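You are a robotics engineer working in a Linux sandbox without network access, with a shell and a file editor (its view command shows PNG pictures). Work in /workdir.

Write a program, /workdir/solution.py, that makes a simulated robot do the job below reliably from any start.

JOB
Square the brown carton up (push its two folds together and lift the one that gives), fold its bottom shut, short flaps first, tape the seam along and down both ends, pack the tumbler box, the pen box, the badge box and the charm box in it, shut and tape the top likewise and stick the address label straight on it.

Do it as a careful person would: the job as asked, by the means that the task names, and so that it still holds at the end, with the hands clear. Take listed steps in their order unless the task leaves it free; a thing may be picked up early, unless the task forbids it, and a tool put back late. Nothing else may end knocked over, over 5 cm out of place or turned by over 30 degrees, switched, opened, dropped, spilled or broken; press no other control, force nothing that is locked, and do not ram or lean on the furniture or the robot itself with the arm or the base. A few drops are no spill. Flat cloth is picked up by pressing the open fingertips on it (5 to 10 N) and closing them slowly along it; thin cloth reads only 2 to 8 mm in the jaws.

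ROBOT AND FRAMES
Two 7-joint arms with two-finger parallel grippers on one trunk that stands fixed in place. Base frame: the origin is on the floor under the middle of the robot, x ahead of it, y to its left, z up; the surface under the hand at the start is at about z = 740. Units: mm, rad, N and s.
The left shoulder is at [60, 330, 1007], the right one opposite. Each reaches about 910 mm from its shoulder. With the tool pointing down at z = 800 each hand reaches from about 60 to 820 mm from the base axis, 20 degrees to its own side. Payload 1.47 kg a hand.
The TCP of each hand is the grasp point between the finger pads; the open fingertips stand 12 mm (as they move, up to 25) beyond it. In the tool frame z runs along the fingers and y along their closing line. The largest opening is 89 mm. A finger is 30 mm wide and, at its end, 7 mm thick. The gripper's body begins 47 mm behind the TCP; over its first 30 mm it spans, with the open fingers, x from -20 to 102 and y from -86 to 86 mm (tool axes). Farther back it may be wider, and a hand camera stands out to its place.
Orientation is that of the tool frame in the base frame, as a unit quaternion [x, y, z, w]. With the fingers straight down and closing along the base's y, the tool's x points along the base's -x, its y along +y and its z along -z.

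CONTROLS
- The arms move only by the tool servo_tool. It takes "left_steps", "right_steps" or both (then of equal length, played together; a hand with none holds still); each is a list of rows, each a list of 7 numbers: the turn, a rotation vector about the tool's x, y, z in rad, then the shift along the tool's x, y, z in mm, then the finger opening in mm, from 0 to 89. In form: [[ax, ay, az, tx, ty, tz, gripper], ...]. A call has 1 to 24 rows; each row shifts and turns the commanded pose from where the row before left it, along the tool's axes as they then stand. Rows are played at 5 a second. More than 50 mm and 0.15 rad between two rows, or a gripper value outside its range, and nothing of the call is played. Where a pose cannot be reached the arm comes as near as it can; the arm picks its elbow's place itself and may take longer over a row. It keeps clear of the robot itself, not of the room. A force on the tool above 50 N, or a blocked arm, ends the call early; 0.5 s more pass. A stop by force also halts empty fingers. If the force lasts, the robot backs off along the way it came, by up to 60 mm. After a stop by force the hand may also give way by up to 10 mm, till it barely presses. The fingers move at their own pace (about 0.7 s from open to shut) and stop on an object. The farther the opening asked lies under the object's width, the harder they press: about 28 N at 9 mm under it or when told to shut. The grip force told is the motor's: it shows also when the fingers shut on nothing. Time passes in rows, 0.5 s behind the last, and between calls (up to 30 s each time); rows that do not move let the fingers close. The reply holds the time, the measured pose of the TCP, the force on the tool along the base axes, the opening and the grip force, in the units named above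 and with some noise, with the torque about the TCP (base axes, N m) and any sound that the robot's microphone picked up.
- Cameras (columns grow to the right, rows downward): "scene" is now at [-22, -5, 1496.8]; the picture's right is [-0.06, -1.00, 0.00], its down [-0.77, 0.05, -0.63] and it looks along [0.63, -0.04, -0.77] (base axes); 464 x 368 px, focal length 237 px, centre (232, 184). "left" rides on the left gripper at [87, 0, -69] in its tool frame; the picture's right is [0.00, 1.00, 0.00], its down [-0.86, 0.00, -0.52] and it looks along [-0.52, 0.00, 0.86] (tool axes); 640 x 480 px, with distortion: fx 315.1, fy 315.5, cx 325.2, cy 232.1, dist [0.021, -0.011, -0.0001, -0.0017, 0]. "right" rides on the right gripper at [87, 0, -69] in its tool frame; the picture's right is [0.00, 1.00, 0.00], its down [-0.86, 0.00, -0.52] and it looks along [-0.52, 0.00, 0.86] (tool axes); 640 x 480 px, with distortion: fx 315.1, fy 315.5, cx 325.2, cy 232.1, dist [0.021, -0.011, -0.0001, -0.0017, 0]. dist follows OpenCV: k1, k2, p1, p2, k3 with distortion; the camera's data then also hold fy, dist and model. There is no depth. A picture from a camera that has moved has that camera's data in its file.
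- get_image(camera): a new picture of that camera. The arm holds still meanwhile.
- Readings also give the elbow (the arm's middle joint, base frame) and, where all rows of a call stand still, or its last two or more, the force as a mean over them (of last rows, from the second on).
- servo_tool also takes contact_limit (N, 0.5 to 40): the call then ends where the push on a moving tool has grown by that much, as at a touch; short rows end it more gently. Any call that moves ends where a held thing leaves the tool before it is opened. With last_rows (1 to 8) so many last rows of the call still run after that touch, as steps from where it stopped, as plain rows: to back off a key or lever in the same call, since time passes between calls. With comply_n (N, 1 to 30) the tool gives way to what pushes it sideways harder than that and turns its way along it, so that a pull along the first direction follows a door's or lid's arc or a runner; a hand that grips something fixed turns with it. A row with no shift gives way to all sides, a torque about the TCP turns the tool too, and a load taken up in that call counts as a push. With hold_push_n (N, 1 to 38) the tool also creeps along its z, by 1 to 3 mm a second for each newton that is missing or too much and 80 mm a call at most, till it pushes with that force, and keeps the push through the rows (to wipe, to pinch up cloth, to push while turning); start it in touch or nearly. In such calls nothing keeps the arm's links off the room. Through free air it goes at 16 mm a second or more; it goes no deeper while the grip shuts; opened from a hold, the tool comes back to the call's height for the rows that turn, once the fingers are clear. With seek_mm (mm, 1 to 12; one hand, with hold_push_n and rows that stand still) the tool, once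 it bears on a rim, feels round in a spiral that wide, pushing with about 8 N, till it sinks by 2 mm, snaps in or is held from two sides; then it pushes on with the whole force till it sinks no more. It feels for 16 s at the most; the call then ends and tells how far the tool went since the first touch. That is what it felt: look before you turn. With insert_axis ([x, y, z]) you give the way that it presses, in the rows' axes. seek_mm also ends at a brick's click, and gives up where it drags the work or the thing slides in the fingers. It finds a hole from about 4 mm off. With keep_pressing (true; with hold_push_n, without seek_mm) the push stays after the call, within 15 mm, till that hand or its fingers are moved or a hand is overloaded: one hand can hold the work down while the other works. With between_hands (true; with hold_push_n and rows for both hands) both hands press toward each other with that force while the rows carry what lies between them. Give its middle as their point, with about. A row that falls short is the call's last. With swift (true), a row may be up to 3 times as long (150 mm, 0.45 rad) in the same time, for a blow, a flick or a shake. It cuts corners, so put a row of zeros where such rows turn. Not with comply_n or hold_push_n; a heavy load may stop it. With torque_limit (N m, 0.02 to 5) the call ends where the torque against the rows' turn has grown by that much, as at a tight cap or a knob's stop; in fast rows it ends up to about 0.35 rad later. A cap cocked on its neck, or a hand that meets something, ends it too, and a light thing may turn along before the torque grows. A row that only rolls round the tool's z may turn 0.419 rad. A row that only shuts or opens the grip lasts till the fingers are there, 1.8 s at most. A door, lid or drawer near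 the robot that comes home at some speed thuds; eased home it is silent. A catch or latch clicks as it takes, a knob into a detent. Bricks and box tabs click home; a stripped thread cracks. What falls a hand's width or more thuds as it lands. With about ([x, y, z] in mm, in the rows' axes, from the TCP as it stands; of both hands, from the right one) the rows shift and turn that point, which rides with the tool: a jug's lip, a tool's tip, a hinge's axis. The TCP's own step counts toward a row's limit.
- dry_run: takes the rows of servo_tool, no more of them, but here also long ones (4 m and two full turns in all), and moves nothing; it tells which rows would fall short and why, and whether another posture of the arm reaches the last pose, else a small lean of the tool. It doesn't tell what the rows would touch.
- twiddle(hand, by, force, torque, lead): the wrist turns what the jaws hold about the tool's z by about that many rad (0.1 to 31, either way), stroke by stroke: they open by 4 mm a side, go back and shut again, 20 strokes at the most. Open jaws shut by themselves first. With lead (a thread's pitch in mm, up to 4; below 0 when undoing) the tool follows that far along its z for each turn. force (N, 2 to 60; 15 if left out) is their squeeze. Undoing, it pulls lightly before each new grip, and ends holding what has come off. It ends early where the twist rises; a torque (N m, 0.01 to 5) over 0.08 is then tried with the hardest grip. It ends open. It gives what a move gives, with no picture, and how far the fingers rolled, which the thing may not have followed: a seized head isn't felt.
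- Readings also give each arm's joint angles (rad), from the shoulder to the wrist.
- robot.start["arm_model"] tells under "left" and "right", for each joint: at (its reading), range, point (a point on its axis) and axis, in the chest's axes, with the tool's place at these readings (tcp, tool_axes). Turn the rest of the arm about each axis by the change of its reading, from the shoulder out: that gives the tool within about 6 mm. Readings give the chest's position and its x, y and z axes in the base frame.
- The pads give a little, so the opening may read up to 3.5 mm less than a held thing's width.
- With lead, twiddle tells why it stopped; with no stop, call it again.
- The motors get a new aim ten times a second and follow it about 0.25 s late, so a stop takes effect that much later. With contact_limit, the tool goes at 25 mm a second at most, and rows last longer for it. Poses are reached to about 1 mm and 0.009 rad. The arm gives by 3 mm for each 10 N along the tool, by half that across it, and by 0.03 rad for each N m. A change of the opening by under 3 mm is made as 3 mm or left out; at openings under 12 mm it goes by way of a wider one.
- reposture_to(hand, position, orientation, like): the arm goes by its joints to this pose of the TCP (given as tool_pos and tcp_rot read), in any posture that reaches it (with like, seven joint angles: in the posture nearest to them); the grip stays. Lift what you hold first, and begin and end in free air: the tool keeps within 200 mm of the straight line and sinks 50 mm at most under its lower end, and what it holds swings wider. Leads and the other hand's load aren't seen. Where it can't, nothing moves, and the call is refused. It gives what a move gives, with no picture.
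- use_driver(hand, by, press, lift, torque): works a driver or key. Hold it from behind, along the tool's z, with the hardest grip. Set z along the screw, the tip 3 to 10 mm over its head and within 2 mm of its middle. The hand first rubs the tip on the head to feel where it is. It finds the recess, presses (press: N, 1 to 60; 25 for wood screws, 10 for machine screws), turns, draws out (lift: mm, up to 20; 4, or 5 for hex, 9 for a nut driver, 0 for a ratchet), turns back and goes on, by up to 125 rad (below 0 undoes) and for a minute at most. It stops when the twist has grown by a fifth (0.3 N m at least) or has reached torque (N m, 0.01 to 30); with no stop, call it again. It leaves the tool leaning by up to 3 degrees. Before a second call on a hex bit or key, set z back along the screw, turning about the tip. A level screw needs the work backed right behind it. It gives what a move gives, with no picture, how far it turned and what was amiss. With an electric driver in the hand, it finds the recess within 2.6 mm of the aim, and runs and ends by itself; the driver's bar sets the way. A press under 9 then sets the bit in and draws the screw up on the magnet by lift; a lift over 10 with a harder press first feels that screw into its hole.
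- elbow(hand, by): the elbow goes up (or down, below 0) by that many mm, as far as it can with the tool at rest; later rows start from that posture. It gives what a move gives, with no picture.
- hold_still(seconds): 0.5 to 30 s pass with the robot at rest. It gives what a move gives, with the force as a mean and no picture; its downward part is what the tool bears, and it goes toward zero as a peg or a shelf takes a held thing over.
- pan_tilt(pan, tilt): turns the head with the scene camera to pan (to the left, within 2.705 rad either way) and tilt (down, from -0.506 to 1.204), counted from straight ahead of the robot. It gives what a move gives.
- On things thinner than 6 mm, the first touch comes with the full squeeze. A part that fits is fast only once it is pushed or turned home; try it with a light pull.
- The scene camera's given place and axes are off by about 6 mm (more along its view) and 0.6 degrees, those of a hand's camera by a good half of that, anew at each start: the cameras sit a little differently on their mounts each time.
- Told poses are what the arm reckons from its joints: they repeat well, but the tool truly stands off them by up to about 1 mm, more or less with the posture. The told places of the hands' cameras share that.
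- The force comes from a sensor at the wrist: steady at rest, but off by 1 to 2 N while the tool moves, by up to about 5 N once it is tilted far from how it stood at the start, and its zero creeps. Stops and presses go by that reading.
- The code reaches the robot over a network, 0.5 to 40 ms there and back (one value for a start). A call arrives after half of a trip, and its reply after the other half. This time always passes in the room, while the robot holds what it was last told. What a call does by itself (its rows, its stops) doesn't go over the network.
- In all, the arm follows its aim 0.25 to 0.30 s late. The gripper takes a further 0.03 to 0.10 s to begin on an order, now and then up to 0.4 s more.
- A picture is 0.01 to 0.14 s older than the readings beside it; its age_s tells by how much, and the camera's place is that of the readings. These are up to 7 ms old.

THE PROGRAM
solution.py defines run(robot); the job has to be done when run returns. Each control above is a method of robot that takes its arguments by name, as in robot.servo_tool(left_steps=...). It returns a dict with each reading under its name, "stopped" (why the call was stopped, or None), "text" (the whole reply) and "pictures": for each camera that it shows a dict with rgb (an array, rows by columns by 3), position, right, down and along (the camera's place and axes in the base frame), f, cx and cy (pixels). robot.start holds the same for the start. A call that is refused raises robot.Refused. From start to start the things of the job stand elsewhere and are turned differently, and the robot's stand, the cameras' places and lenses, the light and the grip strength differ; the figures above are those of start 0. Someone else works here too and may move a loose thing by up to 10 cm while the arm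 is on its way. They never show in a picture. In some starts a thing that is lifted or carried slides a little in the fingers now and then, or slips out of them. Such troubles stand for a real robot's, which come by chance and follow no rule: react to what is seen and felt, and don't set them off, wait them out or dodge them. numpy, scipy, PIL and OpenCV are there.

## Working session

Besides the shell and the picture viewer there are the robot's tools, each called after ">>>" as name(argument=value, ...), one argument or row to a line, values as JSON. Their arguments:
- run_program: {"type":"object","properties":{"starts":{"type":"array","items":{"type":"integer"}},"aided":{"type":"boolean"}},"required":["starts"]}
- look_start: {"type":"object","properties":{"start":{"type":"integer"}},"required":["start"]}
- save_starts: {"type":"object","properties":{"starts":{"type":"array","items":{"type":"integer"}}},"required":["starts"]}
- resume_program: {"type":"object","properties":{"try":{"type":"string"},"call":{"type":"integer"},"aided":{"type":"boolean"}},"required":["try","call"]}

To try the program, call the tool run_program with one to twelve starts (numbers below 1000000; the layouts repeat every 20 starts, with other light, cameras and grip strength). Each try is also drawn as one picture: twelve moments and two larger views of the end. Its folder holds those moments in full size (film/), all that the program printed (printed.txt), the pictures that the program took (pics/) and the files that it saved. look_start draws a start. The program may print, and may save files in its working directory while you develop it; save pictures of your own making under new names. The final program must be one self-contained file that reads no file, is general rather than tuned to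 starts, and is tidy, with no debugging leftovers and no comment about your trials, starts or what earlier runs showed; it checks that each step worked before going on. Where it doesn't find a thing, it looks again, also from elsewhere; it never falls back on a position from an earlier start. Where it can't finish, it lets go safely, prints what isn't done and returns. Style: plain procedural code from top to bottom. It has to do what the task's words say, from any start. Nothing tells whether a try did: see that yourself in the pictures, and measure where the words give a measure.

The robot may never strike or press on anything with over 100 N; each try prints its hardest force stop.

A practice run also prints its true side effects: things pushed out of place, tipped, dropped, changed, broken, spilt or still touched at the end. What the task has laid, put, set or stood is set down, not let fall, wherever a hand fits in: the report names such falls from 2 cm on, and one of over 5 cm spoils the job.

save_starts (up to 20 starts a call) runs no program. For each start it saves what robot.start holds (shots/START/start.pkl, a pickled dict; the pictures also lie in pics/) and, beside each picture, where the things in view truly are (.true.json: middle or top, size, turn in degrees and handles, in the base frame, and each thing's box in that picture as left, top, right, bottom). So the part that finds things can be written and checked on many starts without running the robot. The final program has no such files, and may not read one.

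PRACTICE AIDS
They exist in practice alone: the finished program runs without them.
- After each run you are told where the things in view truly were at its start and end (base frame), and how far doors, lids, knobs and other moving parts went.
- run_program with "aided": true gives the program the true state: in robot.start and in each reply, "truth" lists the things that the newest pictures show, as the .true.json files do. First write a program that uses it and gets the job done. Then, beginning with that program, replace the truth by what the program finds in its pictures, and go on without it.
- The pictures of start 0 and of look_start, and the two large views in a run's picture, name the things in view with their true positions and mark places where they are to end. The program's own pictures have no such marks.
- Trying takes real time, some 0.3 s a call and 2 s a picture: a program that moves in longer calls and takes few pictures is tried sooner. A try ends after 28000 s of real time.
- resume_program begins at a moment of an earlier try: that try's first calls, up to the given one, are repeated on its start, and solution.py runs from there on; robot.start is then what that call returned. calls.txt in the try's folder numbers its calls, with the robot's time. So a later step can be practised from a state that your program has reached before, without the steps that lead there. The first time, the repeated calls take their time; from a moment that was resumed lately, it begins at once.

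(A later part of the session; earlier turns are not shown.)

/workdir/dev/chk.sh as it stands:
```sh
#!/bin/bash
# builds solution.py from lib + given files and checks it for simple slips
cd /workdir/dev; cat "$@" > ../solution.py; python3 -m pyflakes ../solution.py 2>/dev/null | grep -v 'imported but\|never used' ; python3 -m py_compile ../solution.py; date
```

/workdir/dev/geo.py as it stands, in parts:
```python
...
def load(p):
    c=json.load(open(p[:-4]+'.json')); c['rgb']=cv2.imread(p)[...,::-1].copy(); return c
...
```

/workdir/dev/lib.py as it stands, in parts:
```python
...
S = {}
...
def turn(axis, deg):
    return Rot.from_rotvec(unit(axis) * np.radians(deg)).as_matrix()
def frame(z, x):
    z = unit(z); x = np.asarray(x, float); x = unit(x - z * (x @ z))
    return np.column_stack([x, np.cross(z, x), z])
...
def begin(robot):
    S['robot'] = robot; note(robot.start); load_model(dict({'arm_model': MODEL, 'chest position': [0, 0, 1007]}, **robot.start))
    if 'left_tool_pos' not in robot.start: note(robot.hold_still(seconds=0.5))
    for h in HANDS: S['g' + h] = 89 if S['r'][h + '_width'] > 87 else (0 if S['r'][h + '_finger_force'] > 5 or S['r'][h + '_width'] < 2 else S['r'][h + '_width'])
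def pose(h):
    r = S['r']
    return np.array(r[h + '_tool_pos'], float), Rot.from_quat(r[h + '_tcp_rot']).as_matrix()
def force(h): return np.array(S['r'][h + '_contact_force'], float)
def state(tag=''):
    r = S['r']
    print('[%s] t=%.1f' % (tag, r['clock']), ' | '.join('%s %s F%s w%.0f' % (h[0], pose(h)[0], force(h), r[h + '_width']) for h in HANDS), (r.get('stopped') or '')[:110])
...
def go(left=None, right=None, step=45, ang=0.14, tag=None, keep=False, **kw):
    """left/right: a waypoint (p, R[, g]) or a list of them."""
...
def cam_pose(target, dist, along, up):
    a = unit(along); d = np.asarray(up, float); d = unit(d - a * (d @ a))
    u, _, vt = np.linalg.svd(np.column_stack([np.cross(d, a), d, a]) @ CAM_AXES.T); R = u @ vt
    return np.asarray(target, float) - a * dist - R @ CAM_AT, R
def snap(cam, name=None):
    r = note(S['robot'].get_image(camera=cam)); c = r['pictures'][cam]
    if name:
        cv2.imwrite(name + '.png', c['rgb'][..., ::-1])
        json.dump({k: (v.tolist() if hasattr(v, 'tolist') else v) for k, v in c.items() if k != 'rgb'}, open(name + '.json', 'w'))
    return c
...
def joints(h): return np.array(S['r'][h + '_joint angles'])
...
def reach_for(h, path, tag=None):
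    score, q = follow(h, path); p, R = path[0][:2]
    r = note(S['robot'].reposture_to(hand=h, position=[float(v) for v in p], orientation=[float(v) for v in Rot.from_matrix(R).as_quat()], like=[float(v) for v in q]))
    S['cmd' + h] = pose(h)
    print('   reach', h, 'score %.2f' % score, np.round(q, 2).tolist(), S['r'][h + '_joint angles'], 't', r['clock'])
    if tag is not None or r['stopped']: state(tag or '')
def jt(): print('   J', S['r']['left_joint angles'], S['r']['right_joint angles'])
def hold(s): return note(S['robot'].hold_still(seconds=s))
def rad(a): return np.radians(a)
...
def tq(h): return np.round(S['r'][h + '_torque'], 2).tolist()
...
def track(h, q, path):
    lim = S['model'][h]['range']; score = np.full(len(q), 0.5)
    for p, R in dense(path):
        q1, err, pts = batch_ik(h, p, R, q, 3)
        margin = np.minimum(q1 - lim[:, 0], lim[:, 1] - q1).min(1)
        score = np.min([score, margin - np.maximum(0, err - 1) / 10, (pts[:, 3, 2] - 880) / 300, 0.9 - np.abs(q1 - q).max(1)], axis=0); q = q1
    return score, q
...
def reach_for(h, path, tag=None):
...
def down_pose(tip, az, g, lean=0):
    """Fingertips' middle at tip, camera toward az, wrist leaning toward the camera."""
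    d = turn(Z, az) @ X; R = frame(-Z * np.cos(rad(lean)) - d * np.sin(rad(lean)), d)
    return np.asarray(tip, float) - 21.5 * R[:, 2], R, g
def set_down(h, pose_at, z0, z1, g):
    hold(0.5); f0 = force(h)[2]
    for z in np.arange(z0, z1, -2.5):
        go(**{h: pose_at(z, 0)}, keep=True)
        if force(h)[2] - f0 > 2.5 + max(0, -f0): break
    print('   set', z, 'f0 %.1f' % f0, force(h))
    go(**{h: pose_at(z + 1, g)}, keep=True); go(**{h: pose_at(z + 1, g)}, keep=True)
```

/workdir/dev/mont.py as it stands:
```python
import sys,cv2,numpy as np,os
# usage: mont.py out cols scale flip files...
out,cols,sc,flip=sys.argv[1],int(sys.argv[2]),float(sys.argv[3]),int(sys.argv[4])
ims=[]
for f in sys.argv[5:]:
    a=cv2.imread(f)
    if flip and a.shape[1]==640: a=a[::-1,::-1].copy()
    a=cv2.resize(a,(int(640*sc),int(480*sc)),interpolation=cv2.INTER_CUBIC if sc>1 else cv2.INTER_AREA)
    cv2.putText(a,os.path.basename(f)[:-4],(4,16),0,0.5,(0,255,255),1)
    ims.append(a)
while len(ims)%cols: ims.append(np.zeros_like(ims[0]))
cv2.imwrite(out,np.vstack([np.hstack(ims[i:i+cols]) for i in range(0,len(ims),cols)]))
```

>>> resume_program(
  try="026_start0",
  call=218,
)

```text
start 0: the program ran to its end; ended at 380 s after 49 calls; force stops 5, the hardest at 62 N; side effects: none; picture: runs/028_start0/film.png
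truly, at the start (base frame, mm): brown carton middle [440.0, -160.0, 742.0], turned -90.0 degrees; tumbler box middle [538.0, 242.0, 768.0], turned -148.0 degrees; brown carton inside top [395.0, -160.0, 828.0], turned -90.0 degrees; pen box middle [388.0, 87.0, 752.0], turned -77.0 degrees; badge box middle [618.0, -77.0, 755.0], turned 21.0 degrees; charm box middle [511.0, 8.0, 752.0], turned 122.0 degrees; address label middle [650.0, 75.0, 830.0], turned -90.0 degrees; brown carton back bottom flap middle [346.0, -330.0, 752.0], turned to 0.0 degrees (shut 90.0, open 0.0); brown carton back wall middle [440.0, -330.0, 752.0], turned to 178.0 degrees (shut 90.0, open 0.0); brown carton front bottom flap middle [346.0, -160.0, 742.0], turned to 0.0 degrees (shut 90.0, open 0.0); brown carton left bottom flap middle [350.0, -125.0, 749.0], turned to 0.0 degrees (shut 90.0, open 0.0); brown carton left wall middle [440.0, -125.0, 749.0], turned to 2.0 degrees (shut 90.0, open 0.0); brown carton back top flap middle [534.0, -330.0, 752.0], turned to 0.0 degrees (shut 90.0, open 0.0); brown carton front top flap middle [534.0, -160.0, 742.0], turned to 0.0 degrees (shut 90.0, open 0.0); brown carton left top flap middle [530.0, -125.0, 749.0], turned to 0.0 degrees (shut 90.0, open 0.0); label block middle [650.0, 75.0, 785.0], turned -90.0 degrees
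truly, at the end (base frame, mm): brown carton middle [597.0, -175.0, 792.0], turned -62.0 degrees; tumbler box middle [560.0, -236.0, 775.0], turned 122.0 degrees; pen box middle [388.0, 87.0, 752.0], turned -77.0 degrees; badge box middle [618.0, -77.0, 755.0], turned 21.0 degrees; charm box middle [511.0, 8.0, 752.0], turned 122.0 degrees; address label middle [650.0, 75.0, 830.0], turned -90.0 degrees; brown carton back top flap middle [442.0, -257.0, 886.0], turned to -1.5 degrees (shut 90.0, open 0.0); brown carton right top flap middle [577.0, -323.0, 882.0], turned to -0.0 degrees (shut 90.0, open 0.0); brown carton front top flap middle [566.0, -191.0, 869.0], turned to 52.2 degrees (shut 90.0, open 0.0); brown carton left top flap middle [463.0, -108.0, 882.0], turned to -0.0 degrees (shut 90.0, open 0.0); brown carton back wall middle [443.0, -256.0, 792.0], turned to 90.1 degrees (shut 90.0, open 0.0); brown carton right wall middle [577.0, -324.0, 792.0], turned to 89.9 degrees (shut 90.0, open 0.0); brown carton right bottom flap middle [557.0, -285.0, 746.0], turned to 89.8 degrees (shut 90.0, open 0.0); brown carton back bottom flap middle [481.0, -236.0, 742.0], turned to 90.1 degrees (shut 90.0, open 0.0); brown carton left wall middle [463.0, -108.0, 792.0], turned to 89.9 degrees (shut 90.0, open 0.0); brown carton left bottom flap middle [483.0, -146.0, 746.0], turned to 89.8 degrees (shut 90.0, open 0.0)
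truly, parts that move: brown carton back bottom flap turns from 90 (shut) to 0 (open) degrees: 0 at the start, 0 to 90.2 on the way, 90.1 at the end; brown carton back wall turns from 90 (shut) to 0 (open) degrees: 178 at the start, 90 to 178 on the way, 90.1 at the end; brown carton front bottom flap turns from 90 (shut) to 0 (open) degrees: 0 at the start, 0 to 90.2 on the way, 90.1 at the end; brown carton left bottom flap turns from 90 (shut) to 0 (open) degrees: 0 at the start, 0 to 89.9 on the way, 89.8 at the end; brown carton left wall turns from 90 (shut) to 0 (open) degrees: 2 at the start, 2 to 90 on the way, 89.9 at the end; brown carton back top flap turns from 90 (shut) to 0 (open) degrees: 0 at the start, -1.5 to 1.3 on the way, -1.5 at the end; brown carton front top flap turns from 90 (shut) to 0 (open) degrees: 0 at the start, -4.5 to 99.4 on the way, 52.2 at the end; brown carton left top flap turns from 90 (shut) to 0 (open) degrees: 0 at the start, 0 to 0 on the way, -0 at the end
[begin] t=310.5 l [407.1 -60.8 837.5] F[-0.2 -0.4  0.1] w45 | r [ 601.7 -398.6  837.3] F[ 0.  -0.2 -0.5] w45 
[up] t=312.7 l [ 390.9  -34.5 1038.6] F[-0.2 -0.3 -0.3] w45 | r [ 541.5 -397.8 1037. ] F[-0.1 -0.4 -0.3] w45 
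a 55.2 22.1 [-0.9 -0.4  0.4]
   lifted 55.2 21.5 [-0.2 -0.5 -1.8] [0.08, -0.03, 0.0]
   in [-0.3 -0.2 -1.6]
   set 762.5 f0 -1.6 [-1.4  0.2  4.5]
t 55.2 21.2 [-0.2 -0.2 -0.1]
   lifted 55.2 21.2 [-0.1 -0.3 -2. ] [0.03, -0.01, 0.0]
   in [-0.1 -0.2 -2. ]
   set 772.0 f0 -2.0 [-2.1 -0.2  3.2]
[] t=365.5 l [ 421.9  380.4 1049.6] F[-0.1 -0.2 -0.3] w64 | r [ 577.8 -232.8  890. ] F[-1.4 -2.   4.8] w0 stopped in row 6 (right hand): the force on the tool passed its limit at 62 N (the readings are from after the
[-1.4 -2.   4.8]
[] t=367.4 l [ 422.9  380.3 1050.3] F[ 0.2  0.3 -0.1] w64 | r [ 582.  -232.4  888.4] F[-0.4 -1.6  2.6] w3 stopped in row 7 (right hand): the force on the tool passed its limit at 58 N (the readings are from after the
push 30 [-0.4 -1.6  2.6]
   short right [42.8 15.2 92.9] 12.1 [0.014, 0.162, 0.161, 2.149, 0.016, 0.627, -1.943] 83]
stops so far: 3, the hardest at 62 N
stopped in row 8 (right hand): the force on the tool passed its limit at 58 N (the readings are from after the stop); the commanded pose is now the measured one
[] t=369.4 l [ 422.6  380.2 1050.3] F[-0.4 -0.2 -0.2] w64 | r [ 581.1 -235.1  889.4] F[-0.3 -0.6  2.4] w0 stopped in row 8 (right hand): the force on the tool passed its limit at 58 N (the readings are from after the
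push 20 [-0.3 -0.6  2.4]
   short right [45.7 16.9 91.1] 12.4 [0.007, 0.145, 0.164, 2.178, 0.012, 0.606, -1.944] 83]
stops so far: 4, the hardest at 62 N
stopped in row 8 (right hand): the force on the tool passed its limit at 57 N (the readings are from after the stop); the commanded pose is now the measured one
[] t=371.4 l [ 422.6  380.2 1050.3] F[-0.2 -0.4  0. ] w64 | r [ 575.4 -238.4  887.6] F[-0.2  0.1 -0.1] w2 stopped in row 8 (right hand): the force on the tool passed its limit at 57 N (the readings are from after the
push 10 [-0.2  0.1 -0.1]
[] t=373.5 l [ 422.7  380.  1049.9] F[-0.1 -1.  -1.1] w64 | r [ 564.8 -245.3  884.7] F[-2.4  0.7  2.9] w0 stopped in row 8 (right hand): the force on the tool passed its limit at 51 N (the readings are from after the
push 0 [-2.4  0.7  2.9]
push -10 [2.9 0.8 4.3]
push -18 [2.3 1.4 3.3]
```

```bash
cd /workdir/runs/028_start0; python3 ../../dev/mont.py ../../tmp/a.png 2 0.8 0 t0.png t1.png t2.png p.png; ls film
```

```text
00_310s.png
01_310s.png
02_327s.png
03_327s.png
04_327s.png
05_344s.png
06_344s.png
07_362s.png
08_362s.png
09_362s.png
10_380s.png
11_380s.png
```

View /workdir/tmp/a.png

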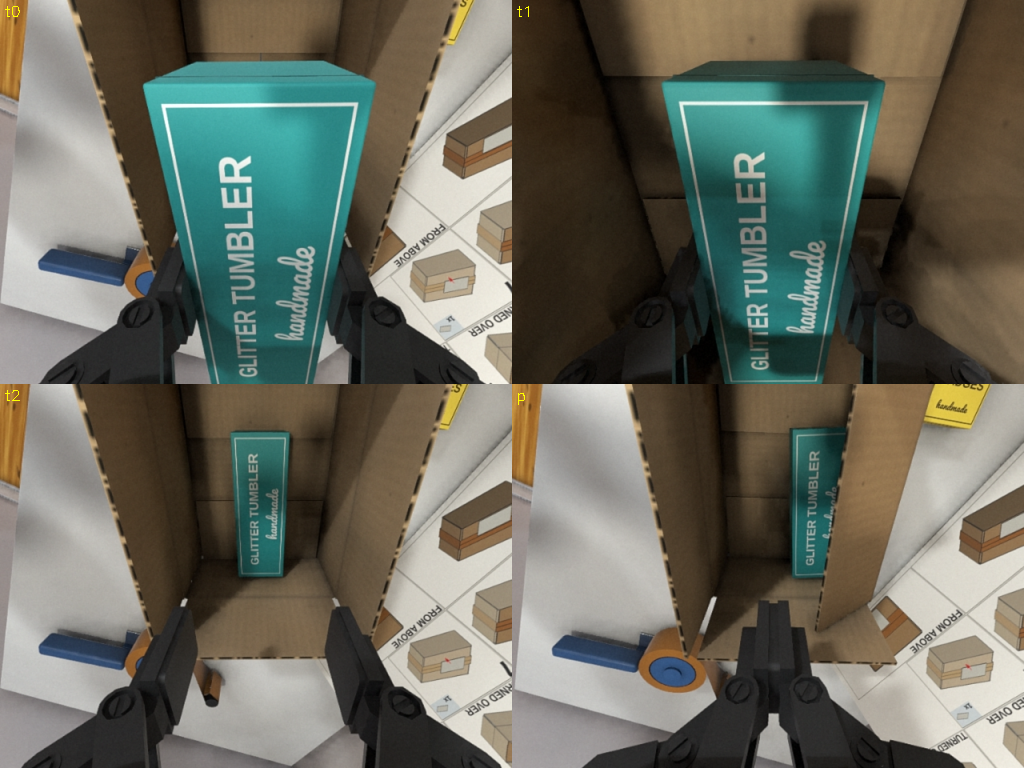

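```bash
cd /workdir/dev; grep -n "36[0-4]\.[0-9] s" ../runs/028_start0/calls.txt; cat > e23.py <<'EOF'
def run(robot):
    begin(robot); state('begin')
    c = np.array([503.5, -230, 0]); e = turn(Z, 120) @ X; f = np.cross(e, Z)
    def move(h, a, az0, b, az1, w, zg, zb, high, lean=0, name=''):
        A = lambda z, g: down_pose([a[0], a[1], z], az0, g, lean); B = lambda z, g: down_pose([b[0], b[1], z], az1, g, lean)
        path = [A(980, 89), A(zg, 89), A(high, 0), B(high, 0), B(zb, 0)]
        if track(h, joints(h)[None], [pose(h)] + path)[0][0] < 0.15: reach_for(h, [A(1020, 89)] + path)
        go(**{h: [A(980, min(89, w + 24)), A(zg + 60, min(89, w + 24))]}); go(**{h: A(zg, min(89, w + 24))}, step=25, keep=True)
        go(**{h: A(zg, w - 9)}, keep=True); hold(0.5); print(name, S['r'][h + '_width'], S['r'][h + '_finger_force'], force(h))
        A2 = lambda z, g: A(z, w - 9); B2 = lambda z, g: B(z, g or w - 9)
        r = go(**{h: A2(zg + 20, 0)}, keep=True, step=7); hold(0.5); print('   lifted', S['r'][h + '_width'], S['r'][h + '_finger_force'], force(h), tq(h))
        if r['stopped']: raise SystemExit
        r = go(**{h: [A2(high, 0), B2(high, 0)]}, keep=True, step=35); snap(h, name + '0')
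        if r['stopped']: raise SystemExit
        r = go(**{h: B2(zb + 15, 0)}, keep=True, step=20); snap(h, name + '1'); print('   in', force(h))
        if r['stopped']: raise SystemExit
        set_down(h, B2, zb + 5, zb - 10, w + 8)
        go(**{h: B(980, w + 8)}, step=25); snap(h, name + '2')
    def P(ff, z, tilt):
        R = frame(-Z * np.cos(rad(tilt)) + f * np.sin(rad(tilt)), e)
        return c - 35 * e + ff * f + z * Z - 25 * R[:, 2], R, 0
    go(right=P(52, 950, 20)); r = go(right=P(52, 785, 20), step=20); print(force('right'))
    if r['stopped']: return
    for w in ((42, 782, 14), (34, 778, 6), (26, 772, 0), (15, 770, -5), (0, 770, -8), (-12, 770, -8), (-18, 770, -8)): go(right=P(*w), keep=True, step=8); print('push', w, force('right'))
    go(right=[P(-8, 775, -4), P(0, 975, 0)], step=25); snap('right', 'p')
    move('right', (388, 87), 103, c - 35 * e + 12 * f, 120, 32, 746, 753, 975, name='p')
    move('right', (618, -77), 21, c + 76 * e, -60, 56, 751, 758, 975, 11, name='b')
    move('right', (511, 8), 122 - 180, c + 76 * e, -60, 48, 747, 784, 975, 11, name='c')
    snap('scene', 's')
EOF
./chk.sh lib.py e23.py
```

```text
255:255 360.1 s servo_tool
256:256 362.4 s servo_tool
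257:257 362.4 s get_image
258:258 363.9 s servo_tool
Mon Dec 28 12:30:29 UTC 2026
```

>>> resume_program(
  try="028_start0",
  call=257,
)

```text
start 0: the program ran to its end; ended at 450 s after 69 calls; force stops 0; side effects: none; picture: runs/029_start0/film.png
truly, at the start (base frame, mm): brown carton middle [440.0, -160.0, 742.0], turned -90.0 degrees; tumbler box middle [538.0, 242.0, 768.0], turned -148.0 degrees; brown carton inside top [395.0, -160.0, 828.0], turned -90.0 degrees; pen box middle [388.0, 87.0, 752.0], turned -77.0 degrees; badge box middle [618.0, -77.0, 755.0], turned 21.0 degrees; charm box middle [511.0, 8.0, 752.0], turned 122.0 degrees; address label middle [650.0, 75.0, 830.0], turned -90.0 degrees; brown carton back bottom flap middle [346.0, -330.0, 752.0], turned to 0.0 degrees (shut 90.0, open 0.0); brown carton back wall middle [440.0, -330.0, 752.0], turned to 178.0 degrees (shut 90.0, open 0.0); brown carton front bottom flap middle [346.0, -160.0, 742.0], turned to 0.0 degrees (shut 90.0, open 0.0); brown carton left bottom flap middle [350.0, -125.0, 749.0], turned to 0.0 degrees (shut 90.0, open 0.0); brown carton left wall middle [440.0, -125.0, 749.0], turned to 2.0 degrees (shut 90.0, open 0.0); brown carton back top flap middle [534.0, -330.0, 752.0], turned to 0.0 degrees (shut 90.0, open 0.0); brown carton front top flap middle [534.0, -160.0, 742.0], turned to 0.0 degrees (shut 90.0, open 0.0); brown carton left top flap middle [530.0, -125.0, 749.0], turned to 0.0 degrees (shut 90.0, open 0.0); label block middle [650.0, 75.0, 785.0], turned -90.0 degrees
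truly, at the end (base frame, mm): brown carton middle [578.0, -189.0, 792.0], turned -60.0 degrees; tumbler box middle [470.0, -290.0, 775.0], turned 120.0 degrees; brown carton inside top [502.0, -231.0, 748.0], turned -60.0 degrees; pen box middle [532.0, -253.0, 759.0], turned -60.0 degrees; badge box middle [466.0, -164.0, 762.0], turned -60.0 degrees; charm box middle [465.0, -164.0, 789.0], turned 120.0 degrees; address label middle [650.0, 75.0, 830.0], turned -90.0 degrees; brown carton left top flap middle [442.0, -125.0, 882.0], turned to -0.0 degrees (shut 90.0, open 0.0); brown carton back top flap middle [427.0, -274.0, 886.0], turned to 1.3 degrees (shut 90.0, open 0.0); brown carton front top flap middle [578.0, -188.0, 886.0], turned to -0.3 degrees (shut 90.0, open 0.0); brown carton left wall middle [442.0, -125.0, 792.0], turned to 89.9 degrees (shut 90.0, open 0.0); brown carton right top flap middle [562.0, -337.0, 882.0], turned to -0.0 degrees (shut 90.0, open 0.0); brown carton back wall middle [427.0, -274.0, 792.0], turned to 90.1 degrees (shut 90.0, open 0.0); brown carton left bottom flap middle [463.0, -163.0, 745.0], turned to 89.7 degrees (shut 90.0, open 0.0); brown carton front bottom flap middle [540.0, -210.0, 742.0], turned to 90.0 degrees (shut 90.0, open 0.0); brown carton back bottom flap middle [464.0, -253.0, 742.0], turned to 90.0 degrees (shut 90.0, open 0.0)
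truly, parts that move: brown carton back bottom flap turns from 90 (shut) to 0 (open) degrees: 0 at the start, 0 to 90.2 on the way, 90 at the end; brown carton back wall turns from 90 (shut) to 0 (open) degrees: 178 at the start, 90 to 178 on the way, 90.1 at the end; brown carton front bottom flap turns from 90 (shut) to 0 (open) degrees: 0 at the start, 0 to 90.2 on the way, 90 at the end; brown carton left bottom flap turns from 90 (shut) to 0 (open) degrees: 0 at the start, 0 to 89.9 on the way, 89.7 at the end; brown carton left wall turns from 90 (shut) to 0 (open) degrees: 2 at the start, 2 to 90 on the way, 89.9 at the end; brown carton back top flap turns from 90 (shut) to 0 (open) degrees: 0 at the start, 0 to 1.3 on the way, 1.3 at the end; brown carton front top flap turns from 90 (shut) to 0 (open) degrees: 0 at the start, -0.3 to 0 on the way, -0.3 at the end; brown carton left top flap turns from 90 (shut) to 0 (open) degrees: 0 at the start, 0 to 0 on the way, -0 at the end
[begin] t=362.4 l [ 422.3  380.3 1050.5] F[-0.4 -0.3  0.2] w64 | r [ 519.9 -260.6 1001.5] F[-0.1 -0.2 -0.4] w64 
[-0.4 -0.3 -0.1]
push (42, 782, 14) [ 0.3 -0.1  0.1]
push (34, 778, 6) [ 0.  -0.3  0.1]
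push (26, 772, 0) [-0.1  0.2 -0.3]
push (15, 770, -5) [-0.1 -0.2 -0.3]
push (0, 770, -8) [ 0.4  0.3 -0.4]
push (-12, 770, -8) [ 0.6  0.  -0.5]
push (-18, 770, -8) [1.2 0.7 0.4]
p 31.1 22.0 [-0.3 -0.4  0.2]
   lifted 31.1 22.0 [ 0.  -0.1 -0.8] [0.0, 0.01, -0.01]
   in [ 0.1  0.1 -0.5]
   set 750.5 f0 -0.7 [-2.7 -0.2  6.7]
b 55.2 20.4 [0.  0.9 2.2]
   lifted 54.9 21.1 [ 0.   0.  -0.7] [-0.03, 0.02, 0.01]
   in [-0.1  0.  -0.6]
   set 755.5 f0 -0.7 [-2.6 -1.   6.9]
c 47.3 22.0 [ 0.  -0.1 -0.2]
   lifted 47.3 21.5 [ 0.   0.  -0.4] [-0.01, 0.02, 0.0]
   in [ 0.1 -0.1 -0.5]
   set 781.5 f0 -0.5 [-1.8 -0.9  5.6]
```

```bash
cd /workdir/runs/029_start0; python3 ../../dev/mont.py ../../tmp/a.png 3 0.6 0 p.png p2.png b0.png b2.png c2.png s.png; tail -1 calls.txt
```

```text
326 449.7 s get_image
```

View /workdir/tmp/a.png

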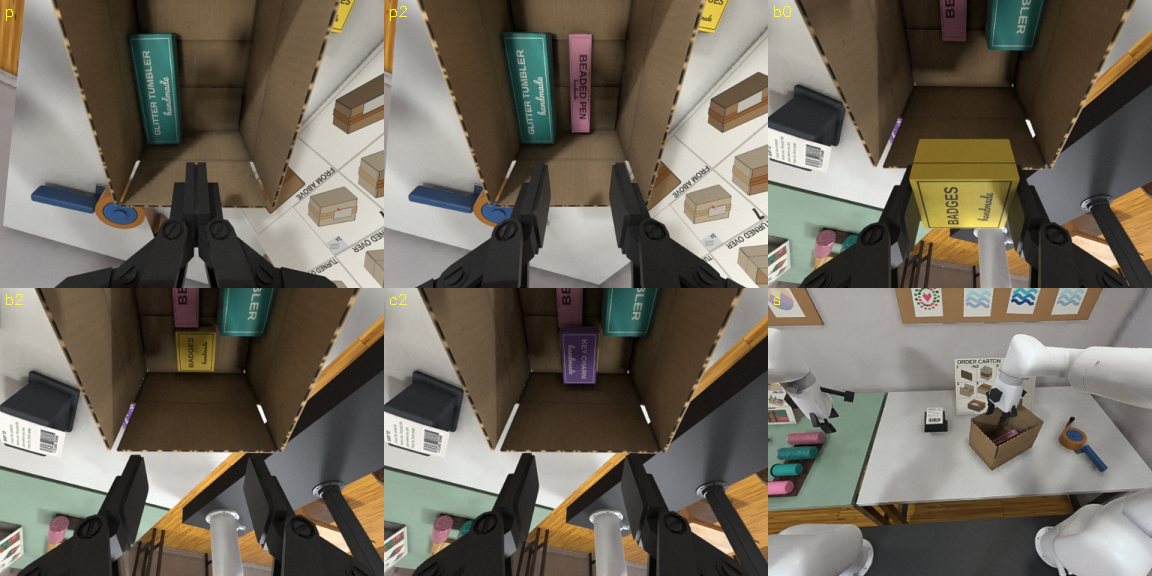

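```bash
cd /workdir/dev; cat maps.py | head -40; python3 maps.py; python3 - <<'EOF'
import json,glob
for s in range(20):
    T={}
    for f in glob.glob('/workdir/shots/%d/pics/*.true.json'%s):
        for t in json.load(open(f))['things']: T[t['name']]=t
    g=lambda n:('%4d %4d %4d'%(*T[n].get('centre')[:2],T[n]['yaw'])) if n in T else '      -       '
    print('%2d'%s,' | '.join(g(n) for n in ('brown carton','tumbler box','pen box','badge box','charm box','label block','blue tape gun','leaflet')))
EOF
```

```text
import json,glob,pickle,numpy as np,cv2,sys
from geo import *
ims=[]
for s in range(20):
    c=load(f'/workdir/shots/{s}/pics/000_scene.png')
    sc=3.0
    im=ortho(c,[1100,600,740],[0,-1,0],[-1,0,0],int(1550/sc),int(950/sc),sc)[...,::-1].copy()
    def px(x,y): return (int((600-y)/sc),int((1100-x)/sc))
    T={}
    for f in glob.glob(f'/workdir/shots/{s}/pics/*.true.json'):
        for t in json.load(open(f))['things']: T[t['name']]=t
    for n,t in T.items():
        if 'size' in t and 'centre' in t and n!='address label':
            a=np.radians(t['yaw']); u=np.array([np.cos(a),np.sin(a)]); v=np.array([-u[1],u[0]]); cc=np.array(t['centre'][:2]); L,W=t['size'][0]/2,t['size'][1]/2
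            if n=='brown carton': cc=cc+85*u; L,W=205,136
            cv2.polylines(im,[np.array([px(*(cc+i*L*u+j*W*v)) for i,j in((1,1),(1,-1),(-1,-1),(-1,1))])],True,(0,255,255),1)
    for x in (300,500,700):
        for y in (300,0,-300,-600): cv2.drawMarker(im,px(x,y),(0,0,255),0,7)
    cv2.putText(im,str(s),(4,20),0,0.7,(0,0,255),2); ims.append(im)
cv2.imwrite('/workdir/tmp/a.png',np.vstack([np.hstack(ims[i:i+4]) for i in range(0,20,4)]))
 0  440 -160  -90 |  538  242 -148 |  388   87  -77 |  618  -77   21 |  511    8  122 |  650   75  -90 |       -        |       -       
 1  527 -199  -64 |  748  216   11 |  584    7 -172 |  719  -64    0 |  506  130    2 |       -        |       -        |       -       
 2  377 -146  -80 |  634  247  172 |  684  108   92 |  381   69 -114 |  569   -4  -94 |  569  124 -101 |       -        |       -       
 3  521 -339   -9 |  607  193  175 |  525  -36  -20 |  538   88  104 |  678 -153 -145 |  705   17 -108 |       -        |       -       
 4  556 -238 -100 |  509  186  118 |  490  -43 -174 |  646  131  -60 |  632   43  -25 |  750   25  -90 |       -        |       -       
 5  455  -76 -118 |  501  340  -20 |  405  222   21 |  619   63   91 |  675  208 -177 |  571  189  -78 |       -        |       -       
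 6  601  -47 -101 |  744  351  173 |  644  120   -2 |  557  224  156 |  797   14  -64 |  732  224  -92 |       -        |       -       
 7  540 -160  -90 |  571  279  -54 |  565   22   -1 |  488  102 -109 |  739  -48 -139 |  750   75  -90 |       -        |       -       
 8  490  -60  -90 |  546  298  -22 |  431  122  -12 |  584  157 -105 |  384  250  167 |  700  175  -90 |       -        |       -       
 9  486 -248  -76 |  494  191 -116 |  476   -6 -110 |  366  119   61 |  777   31  -15 |  643   30  -97 |       -        |       -       
10  500 -134 -100 |  620  163  -74 |  493   39  174 |  476  167   29 |  406  255  162 |  740  105 -107 |       -        |       -       
11  390 -160  -90 |  427  280 -162 |  464  106  -88 |  567  193 -131 |  281  111    7 |  600   75  -90 |       -        |       -       
12  423 -263  -96 |  545  240 -172 |  418  -17   27 |  517  133  150 |  645 -147 -173 |       -        |       -        |  810 -302  -90
13  361 -217  -73 |  532    9 -126 |  588 -178  -82 |  543  208  110 |  317   68  -20 |  670   49  -90 |       -        |       -       
14       -        |  556  203 -163 |  615   22   -1 |  474   50  110 |  748  191   -9 |       -        |       -        |       -       
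15  440 -110  -90 |  503  305  122 |  465   72   -1 |  363  142   26 |  518  150    2 |  650  125  -90 |       -        |       -       
16  531 -226  -91 |  559  215   29 |  436   18  -93 |  570  -39   84 |  715  -77  153 |  703   60  -94 |       -        |       -       
17  417 -217  -69 |  385  177  120 |  550   62  -54 |  659 -174  -19 |  745  165  -92 |  700   25  -90 |       -        |       -       
18  601 -108  -68 |  532  254  177 |  529   57    1 |  779  246  -36 |  590  148 -179 |       -        |       -        |       -       
19  555 -161  -84 |  757  235   64 |  598   72  101 |  464  167 -157 |  549  285 -144 |  706   63 -107 |       -        |       -       
```

View /workdir/tmp/a.png

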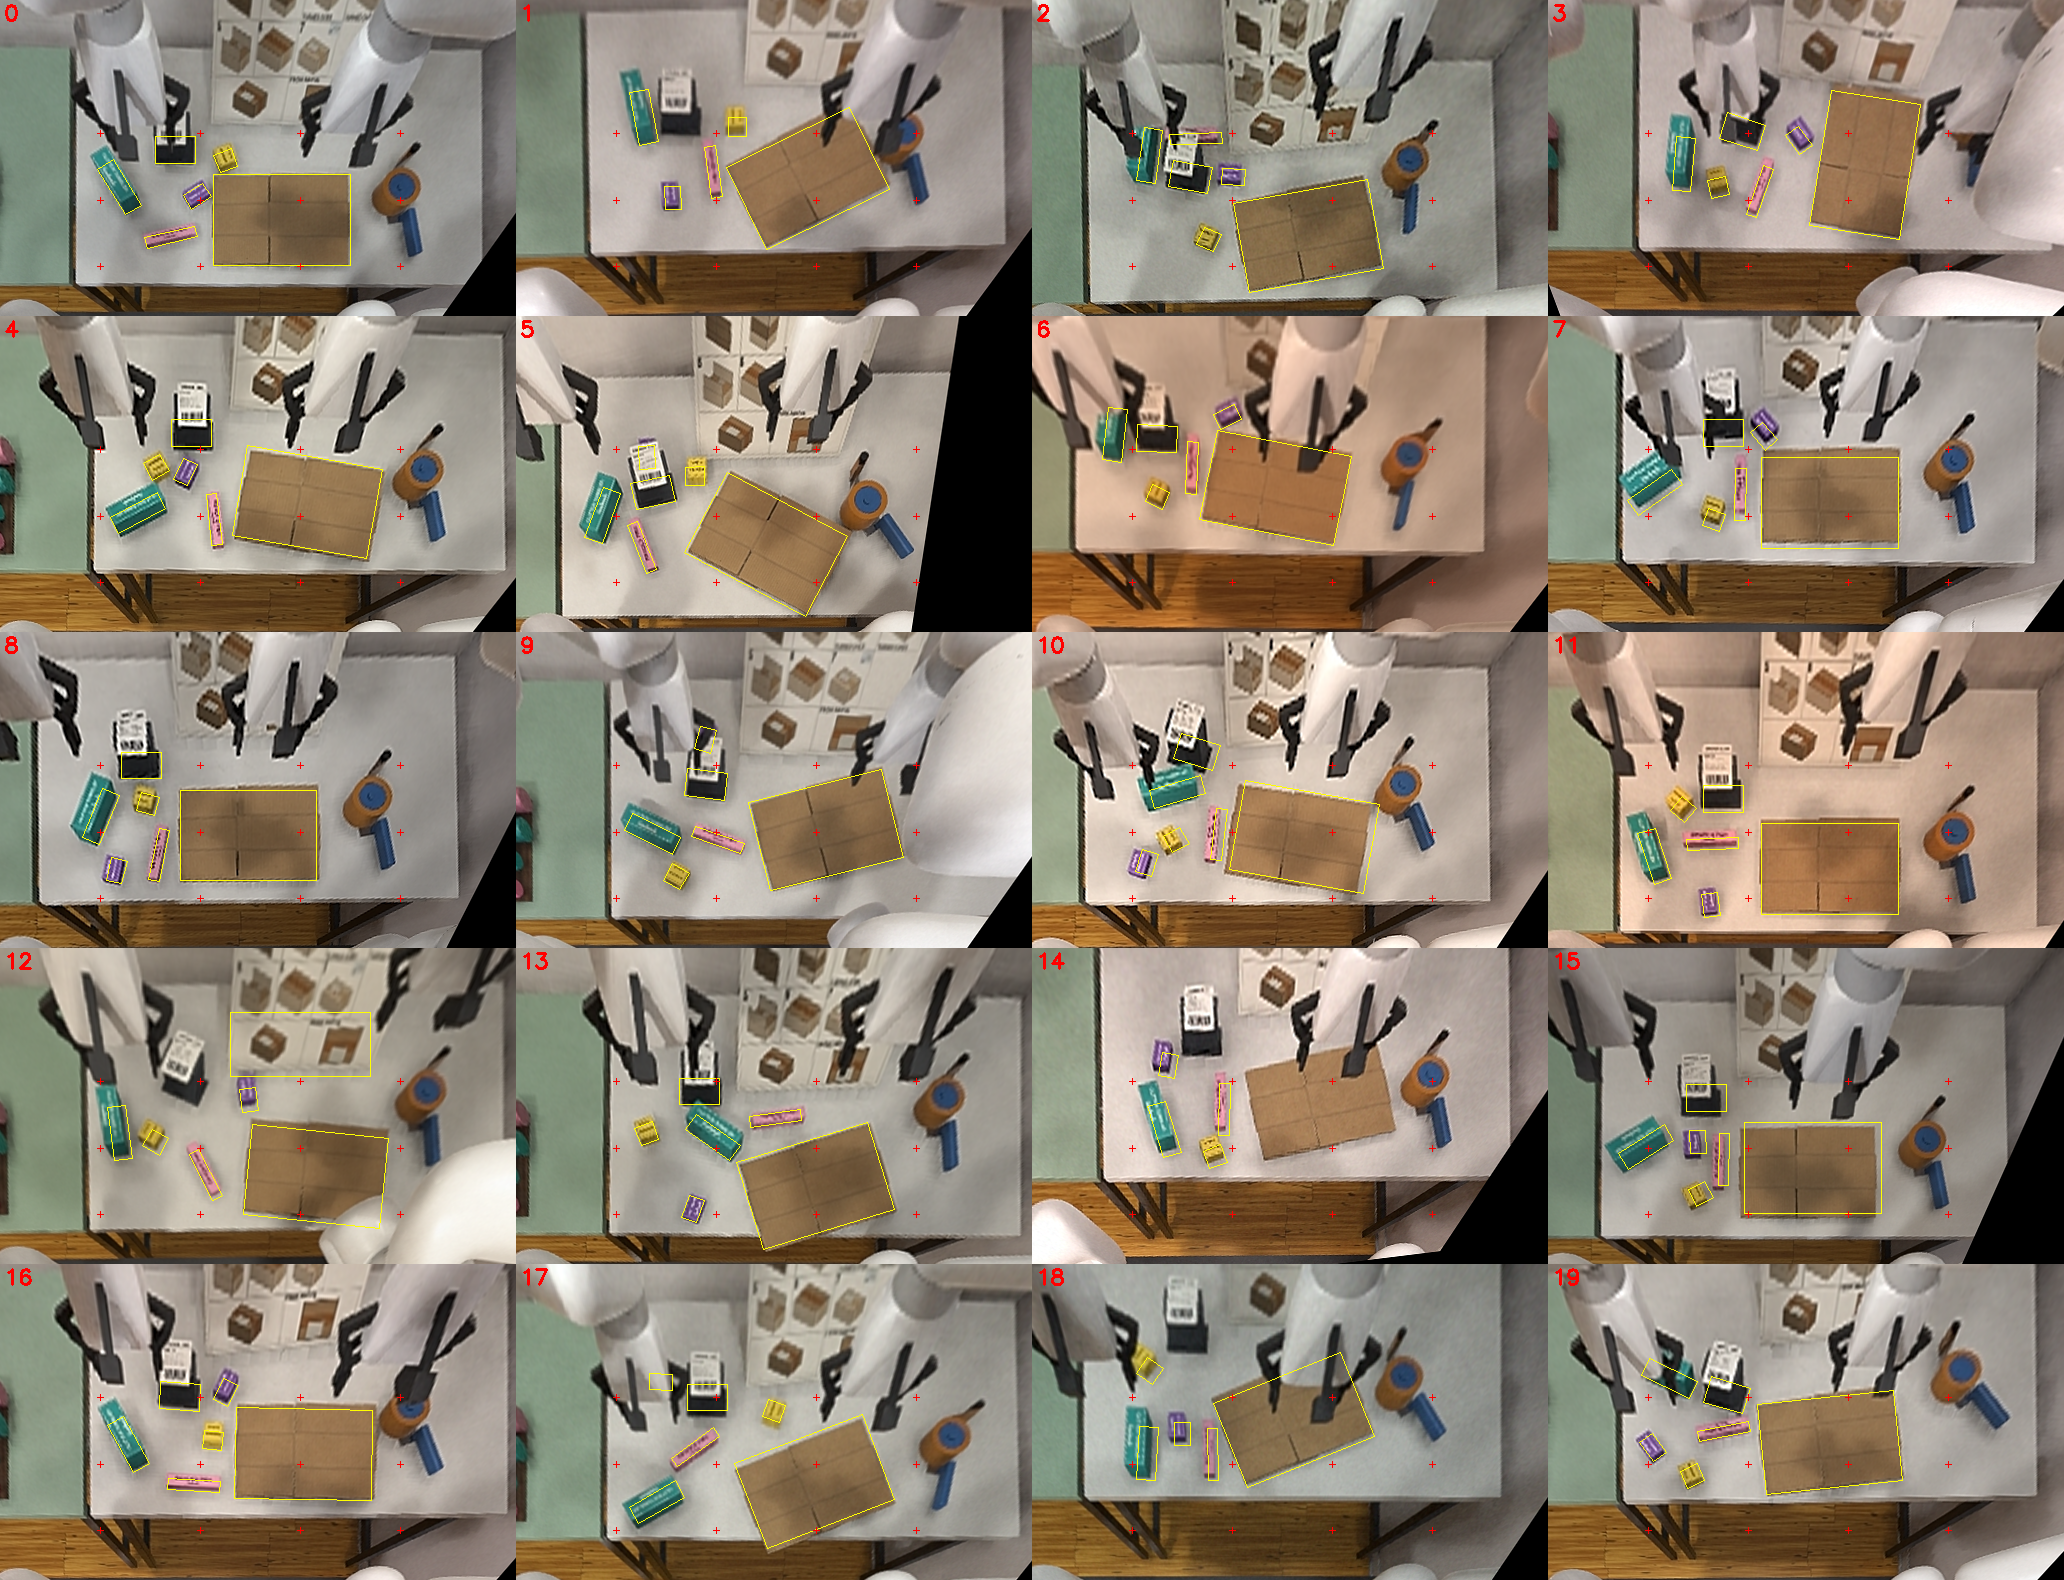

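```bash
cd /workdir/dev; cat > e24.py <<'EOF'
def run(robot):
    begin(robot)
    go(left=(np.array([330, 420, 1060.]), frame(-Z, X)), right=(np.array([330, -600, 1060.]), frame(-Z, X))); snap('scene', 's0'); jt()
    L = np.array([650, 75, 800.]); G = np.array([474, -591, 770.])
    for i, (a, d) in enumerate((([0.7, 0, -0.7], 260), ([0.05, 0, -1], 260), ([0.1, -0.9, -0.3], 260))):
        reach_for('left', [cam_pose(L, d, a, Z + X * (i == 1))]); snap('left', 'l%d' % i)
    reach_for('left', [(np.array([330, 420, 1060.]), frame(-Z, X))])
    for i, (a, d) in enumerate((([0.0, 0, -1], 300), ([0.5, 0, -0.85], 280), ([0.1, 0.9, -0.35], 280))):
        reach_for('right', [cam_pose(G, d, a, Z + X * (i == 0))]); snap('right', 'r%d' % i)
EOF
./chk.sh lib.py e24.py
```

```text
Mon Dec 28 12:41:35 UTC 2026
```

>>> run_program(
  starts=[0],
)

```text
start 0: the program crashed; ended at 7 s after 4 calls; force stops 0; side effects: none; picture: runs/030_start0/film.png
truly, at the start (base frame, mm): brown carton middle [440.0, -160.0, 742.0], turned -90.0 degrees; tumbler box middle [538.0, 242.0, 768.0], turned -148.0 degrees; brown carton inside top [395.0, -160.0, 828.0], turned -90.0 degrees; pen box middle [388.0, 87.0, 752.0], turned -77.0 degrees; badge box middle [618.0, -77.0, 755.0], turned 21.0 degrees; charm box middle [511.0, 8.0, 752.0], turned 122.0 degrees; address label middle [650.0, 75.0, 830.0], turned -90.0 degrees; brown carton back bottom flap middle [346.0, -330.0, 752.0], turned to 0.0 degrees (shut 90.0, open 0.0); brown carton back wall middle [440.0, -330.0, 752.0], turned to 178.0 degrees (shut 90.0, open 0.0); brown carton front bottom flap middle [346.0, -160.0, 742.0], turned to 0.0 degrees (shut 90.0, open 0.0); brown carton left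 bottom flap middle [350.0, -125.0, 749.0], turned to 0.0 degrees (shut 90.0, open 0.0); brown carton left wall middle [440.0, -125.0, 749.0], turned to 2.0 degrees (shut 90.0, open 0.0); brown carton back top flap middle [534.0, -330.0, 752.0], turned to 0.0 degrees (shut 90.0, open 0.0); brown carton front top flap middle [534.0, -160.0, 742.0], turned to 0.0 degrees (shut 90.0, open 0.0); brown carton left top flap middle [530.0, -125.0, 749.0], turned to 0.0 degrees (shut 90.0, open 0.0); label block middle [650.0, 75.0, 785.0], turned -90.0 degrees
truly, at the end (base frame, mm): brown carton middle [440.0, -160.0, 742.0], turned -90.0 degrees; tumbler box middle [538.0, 242.0, 768.0], turned -148.0 degrees; brown carton inside top [395.0, -160.0, 828.0], turned -90.0 degrees; pen box middle [388.0, 87.0, 752.0], turned -77.0 degrees; badge box middle [618.0, -77.0, 755.0], turned 21.0 degrees; charm box middle [511.0, 8.0, 752.0], turned 122.0 degrees; address label middle [650.0, 75.0, 830.0], turned -90.0 degrees; label block middle [650.0, 75.0, 785.0], turned -90.0 degrees; brown carton left top flap middle [530.0, -125.0, 749.0], turned to 0.0 degrees (shut 90.0, open 0.0); brown carton left wall middle [440.0, -125.0, 749.0], turned to 2.0 degrees (shut 90.0, open 0.0); brown carton front top flap middle [534.0, -160.0, 742.0], turned to 0.0 degrees (shut 90.0, open 0.0); brown carton back bottom flap middle [346.0, -330.0, 752.0], turned to 0.0 degrees (shut 90.0, open 0.0); brown carton back wall middle [440.0, -330.0, 752.0], turned to 178.0 degrees (shut 90.0, open 0.0); blue tape gun middle [474.0, -591.0, 769.0], turned 10.0 degrees; brown carton left bottom flap middle [350.0, -125.0, 749.0], turned to 0.0 degrees (shut 90.0, open 0.0); brown carton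 back top flap middle [534.0, -330.0, 752.0], turned to 0.0 degrees (shut 90.0, open 0.0)
truly, parts that move: brown carton back bottom flap turns from 90 (shut) to 0 (open) degrees: 0 at the start, 0 to 0 on the way, 0 at the end; brown carton back wall turns from 90 (shut) to 0 (open) degrees: 178 at the start, 178 to 178 on the way, 178 at the end; brown carton front bottom flap turns from 90 (shut) to 0 (open) degrees: 0 at the start, 0 to 0 on the way, 0 at the end; brown carton left bottom flap turns from 90 (shut) to 0 (open) degrees: 0 at the start, 0 to 0 on the way, 0 at the end; brown carton left wall turns from 90 (shut) to 0 (open) degrees: 2 at the start, 2 to 2 on the way, 2 at the end; brown carton back top flap turns from 90 (shut) to 0 (open) degrees: 0 at the start, 0 to 0 on the way, 0 at the end; brown carton front top flap turns from 90 (shut) to 0 (open) degrees: 0 at the start, 0 to 0 on the way, 0 at the end; brown carton left top flap turns from 90 (shut) to 0 (open) degrees: 0 at the start, 0 to 0 on the way, 0 at the end
   short left [  22.4 -147.3    6.1] 81.6 [2.642, -1.826, -0.347, 2.08, -0.979, 2.73, -3.061] 83]
   short right [ 26.7 153.7  -3.6] 78.2 [0.588, -0.763, -0.663, 2.262, -0.442, 1.529, -1.272] 83]
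   J [2.642, -1.826, -0.347, 2.08, -0.979, 2.73, -3.061] [0.588, -0.763, -0.663, 2.262, -0.442, 1.529, -1.272]
   reach left score 0.50 [0.6, 0.2, -0.1, 1.9, -0.1, 0.8, -2.6] [0.6, 0.2, -0.1, 1.9, -0.1, 0.8, -2.6] t 6.6
Traceback (most recent call last):
  File "solution.py", line 261, in run
    reach_for('left', [cam_pose(L, d, a, Z + X * (i == 1))]); snap('left', 'l%d' % i)
    ~~~~~~~~~^^^^^^^^^^^^^^^^^^^^^^^^^^^^^^^^^^^^^^^^^^^^^^^
  File "solution.py", line 236, in reach_for
    print('   reach', h, 'score %.2f' % score[i], np.round(q[i], 1).tolist(), np.round(joints(h), 1).tolist(), 't', r['clock'])
                                              ^
UnboundLocalError: cannot access local variable 'i' where it is not associated with a value
```

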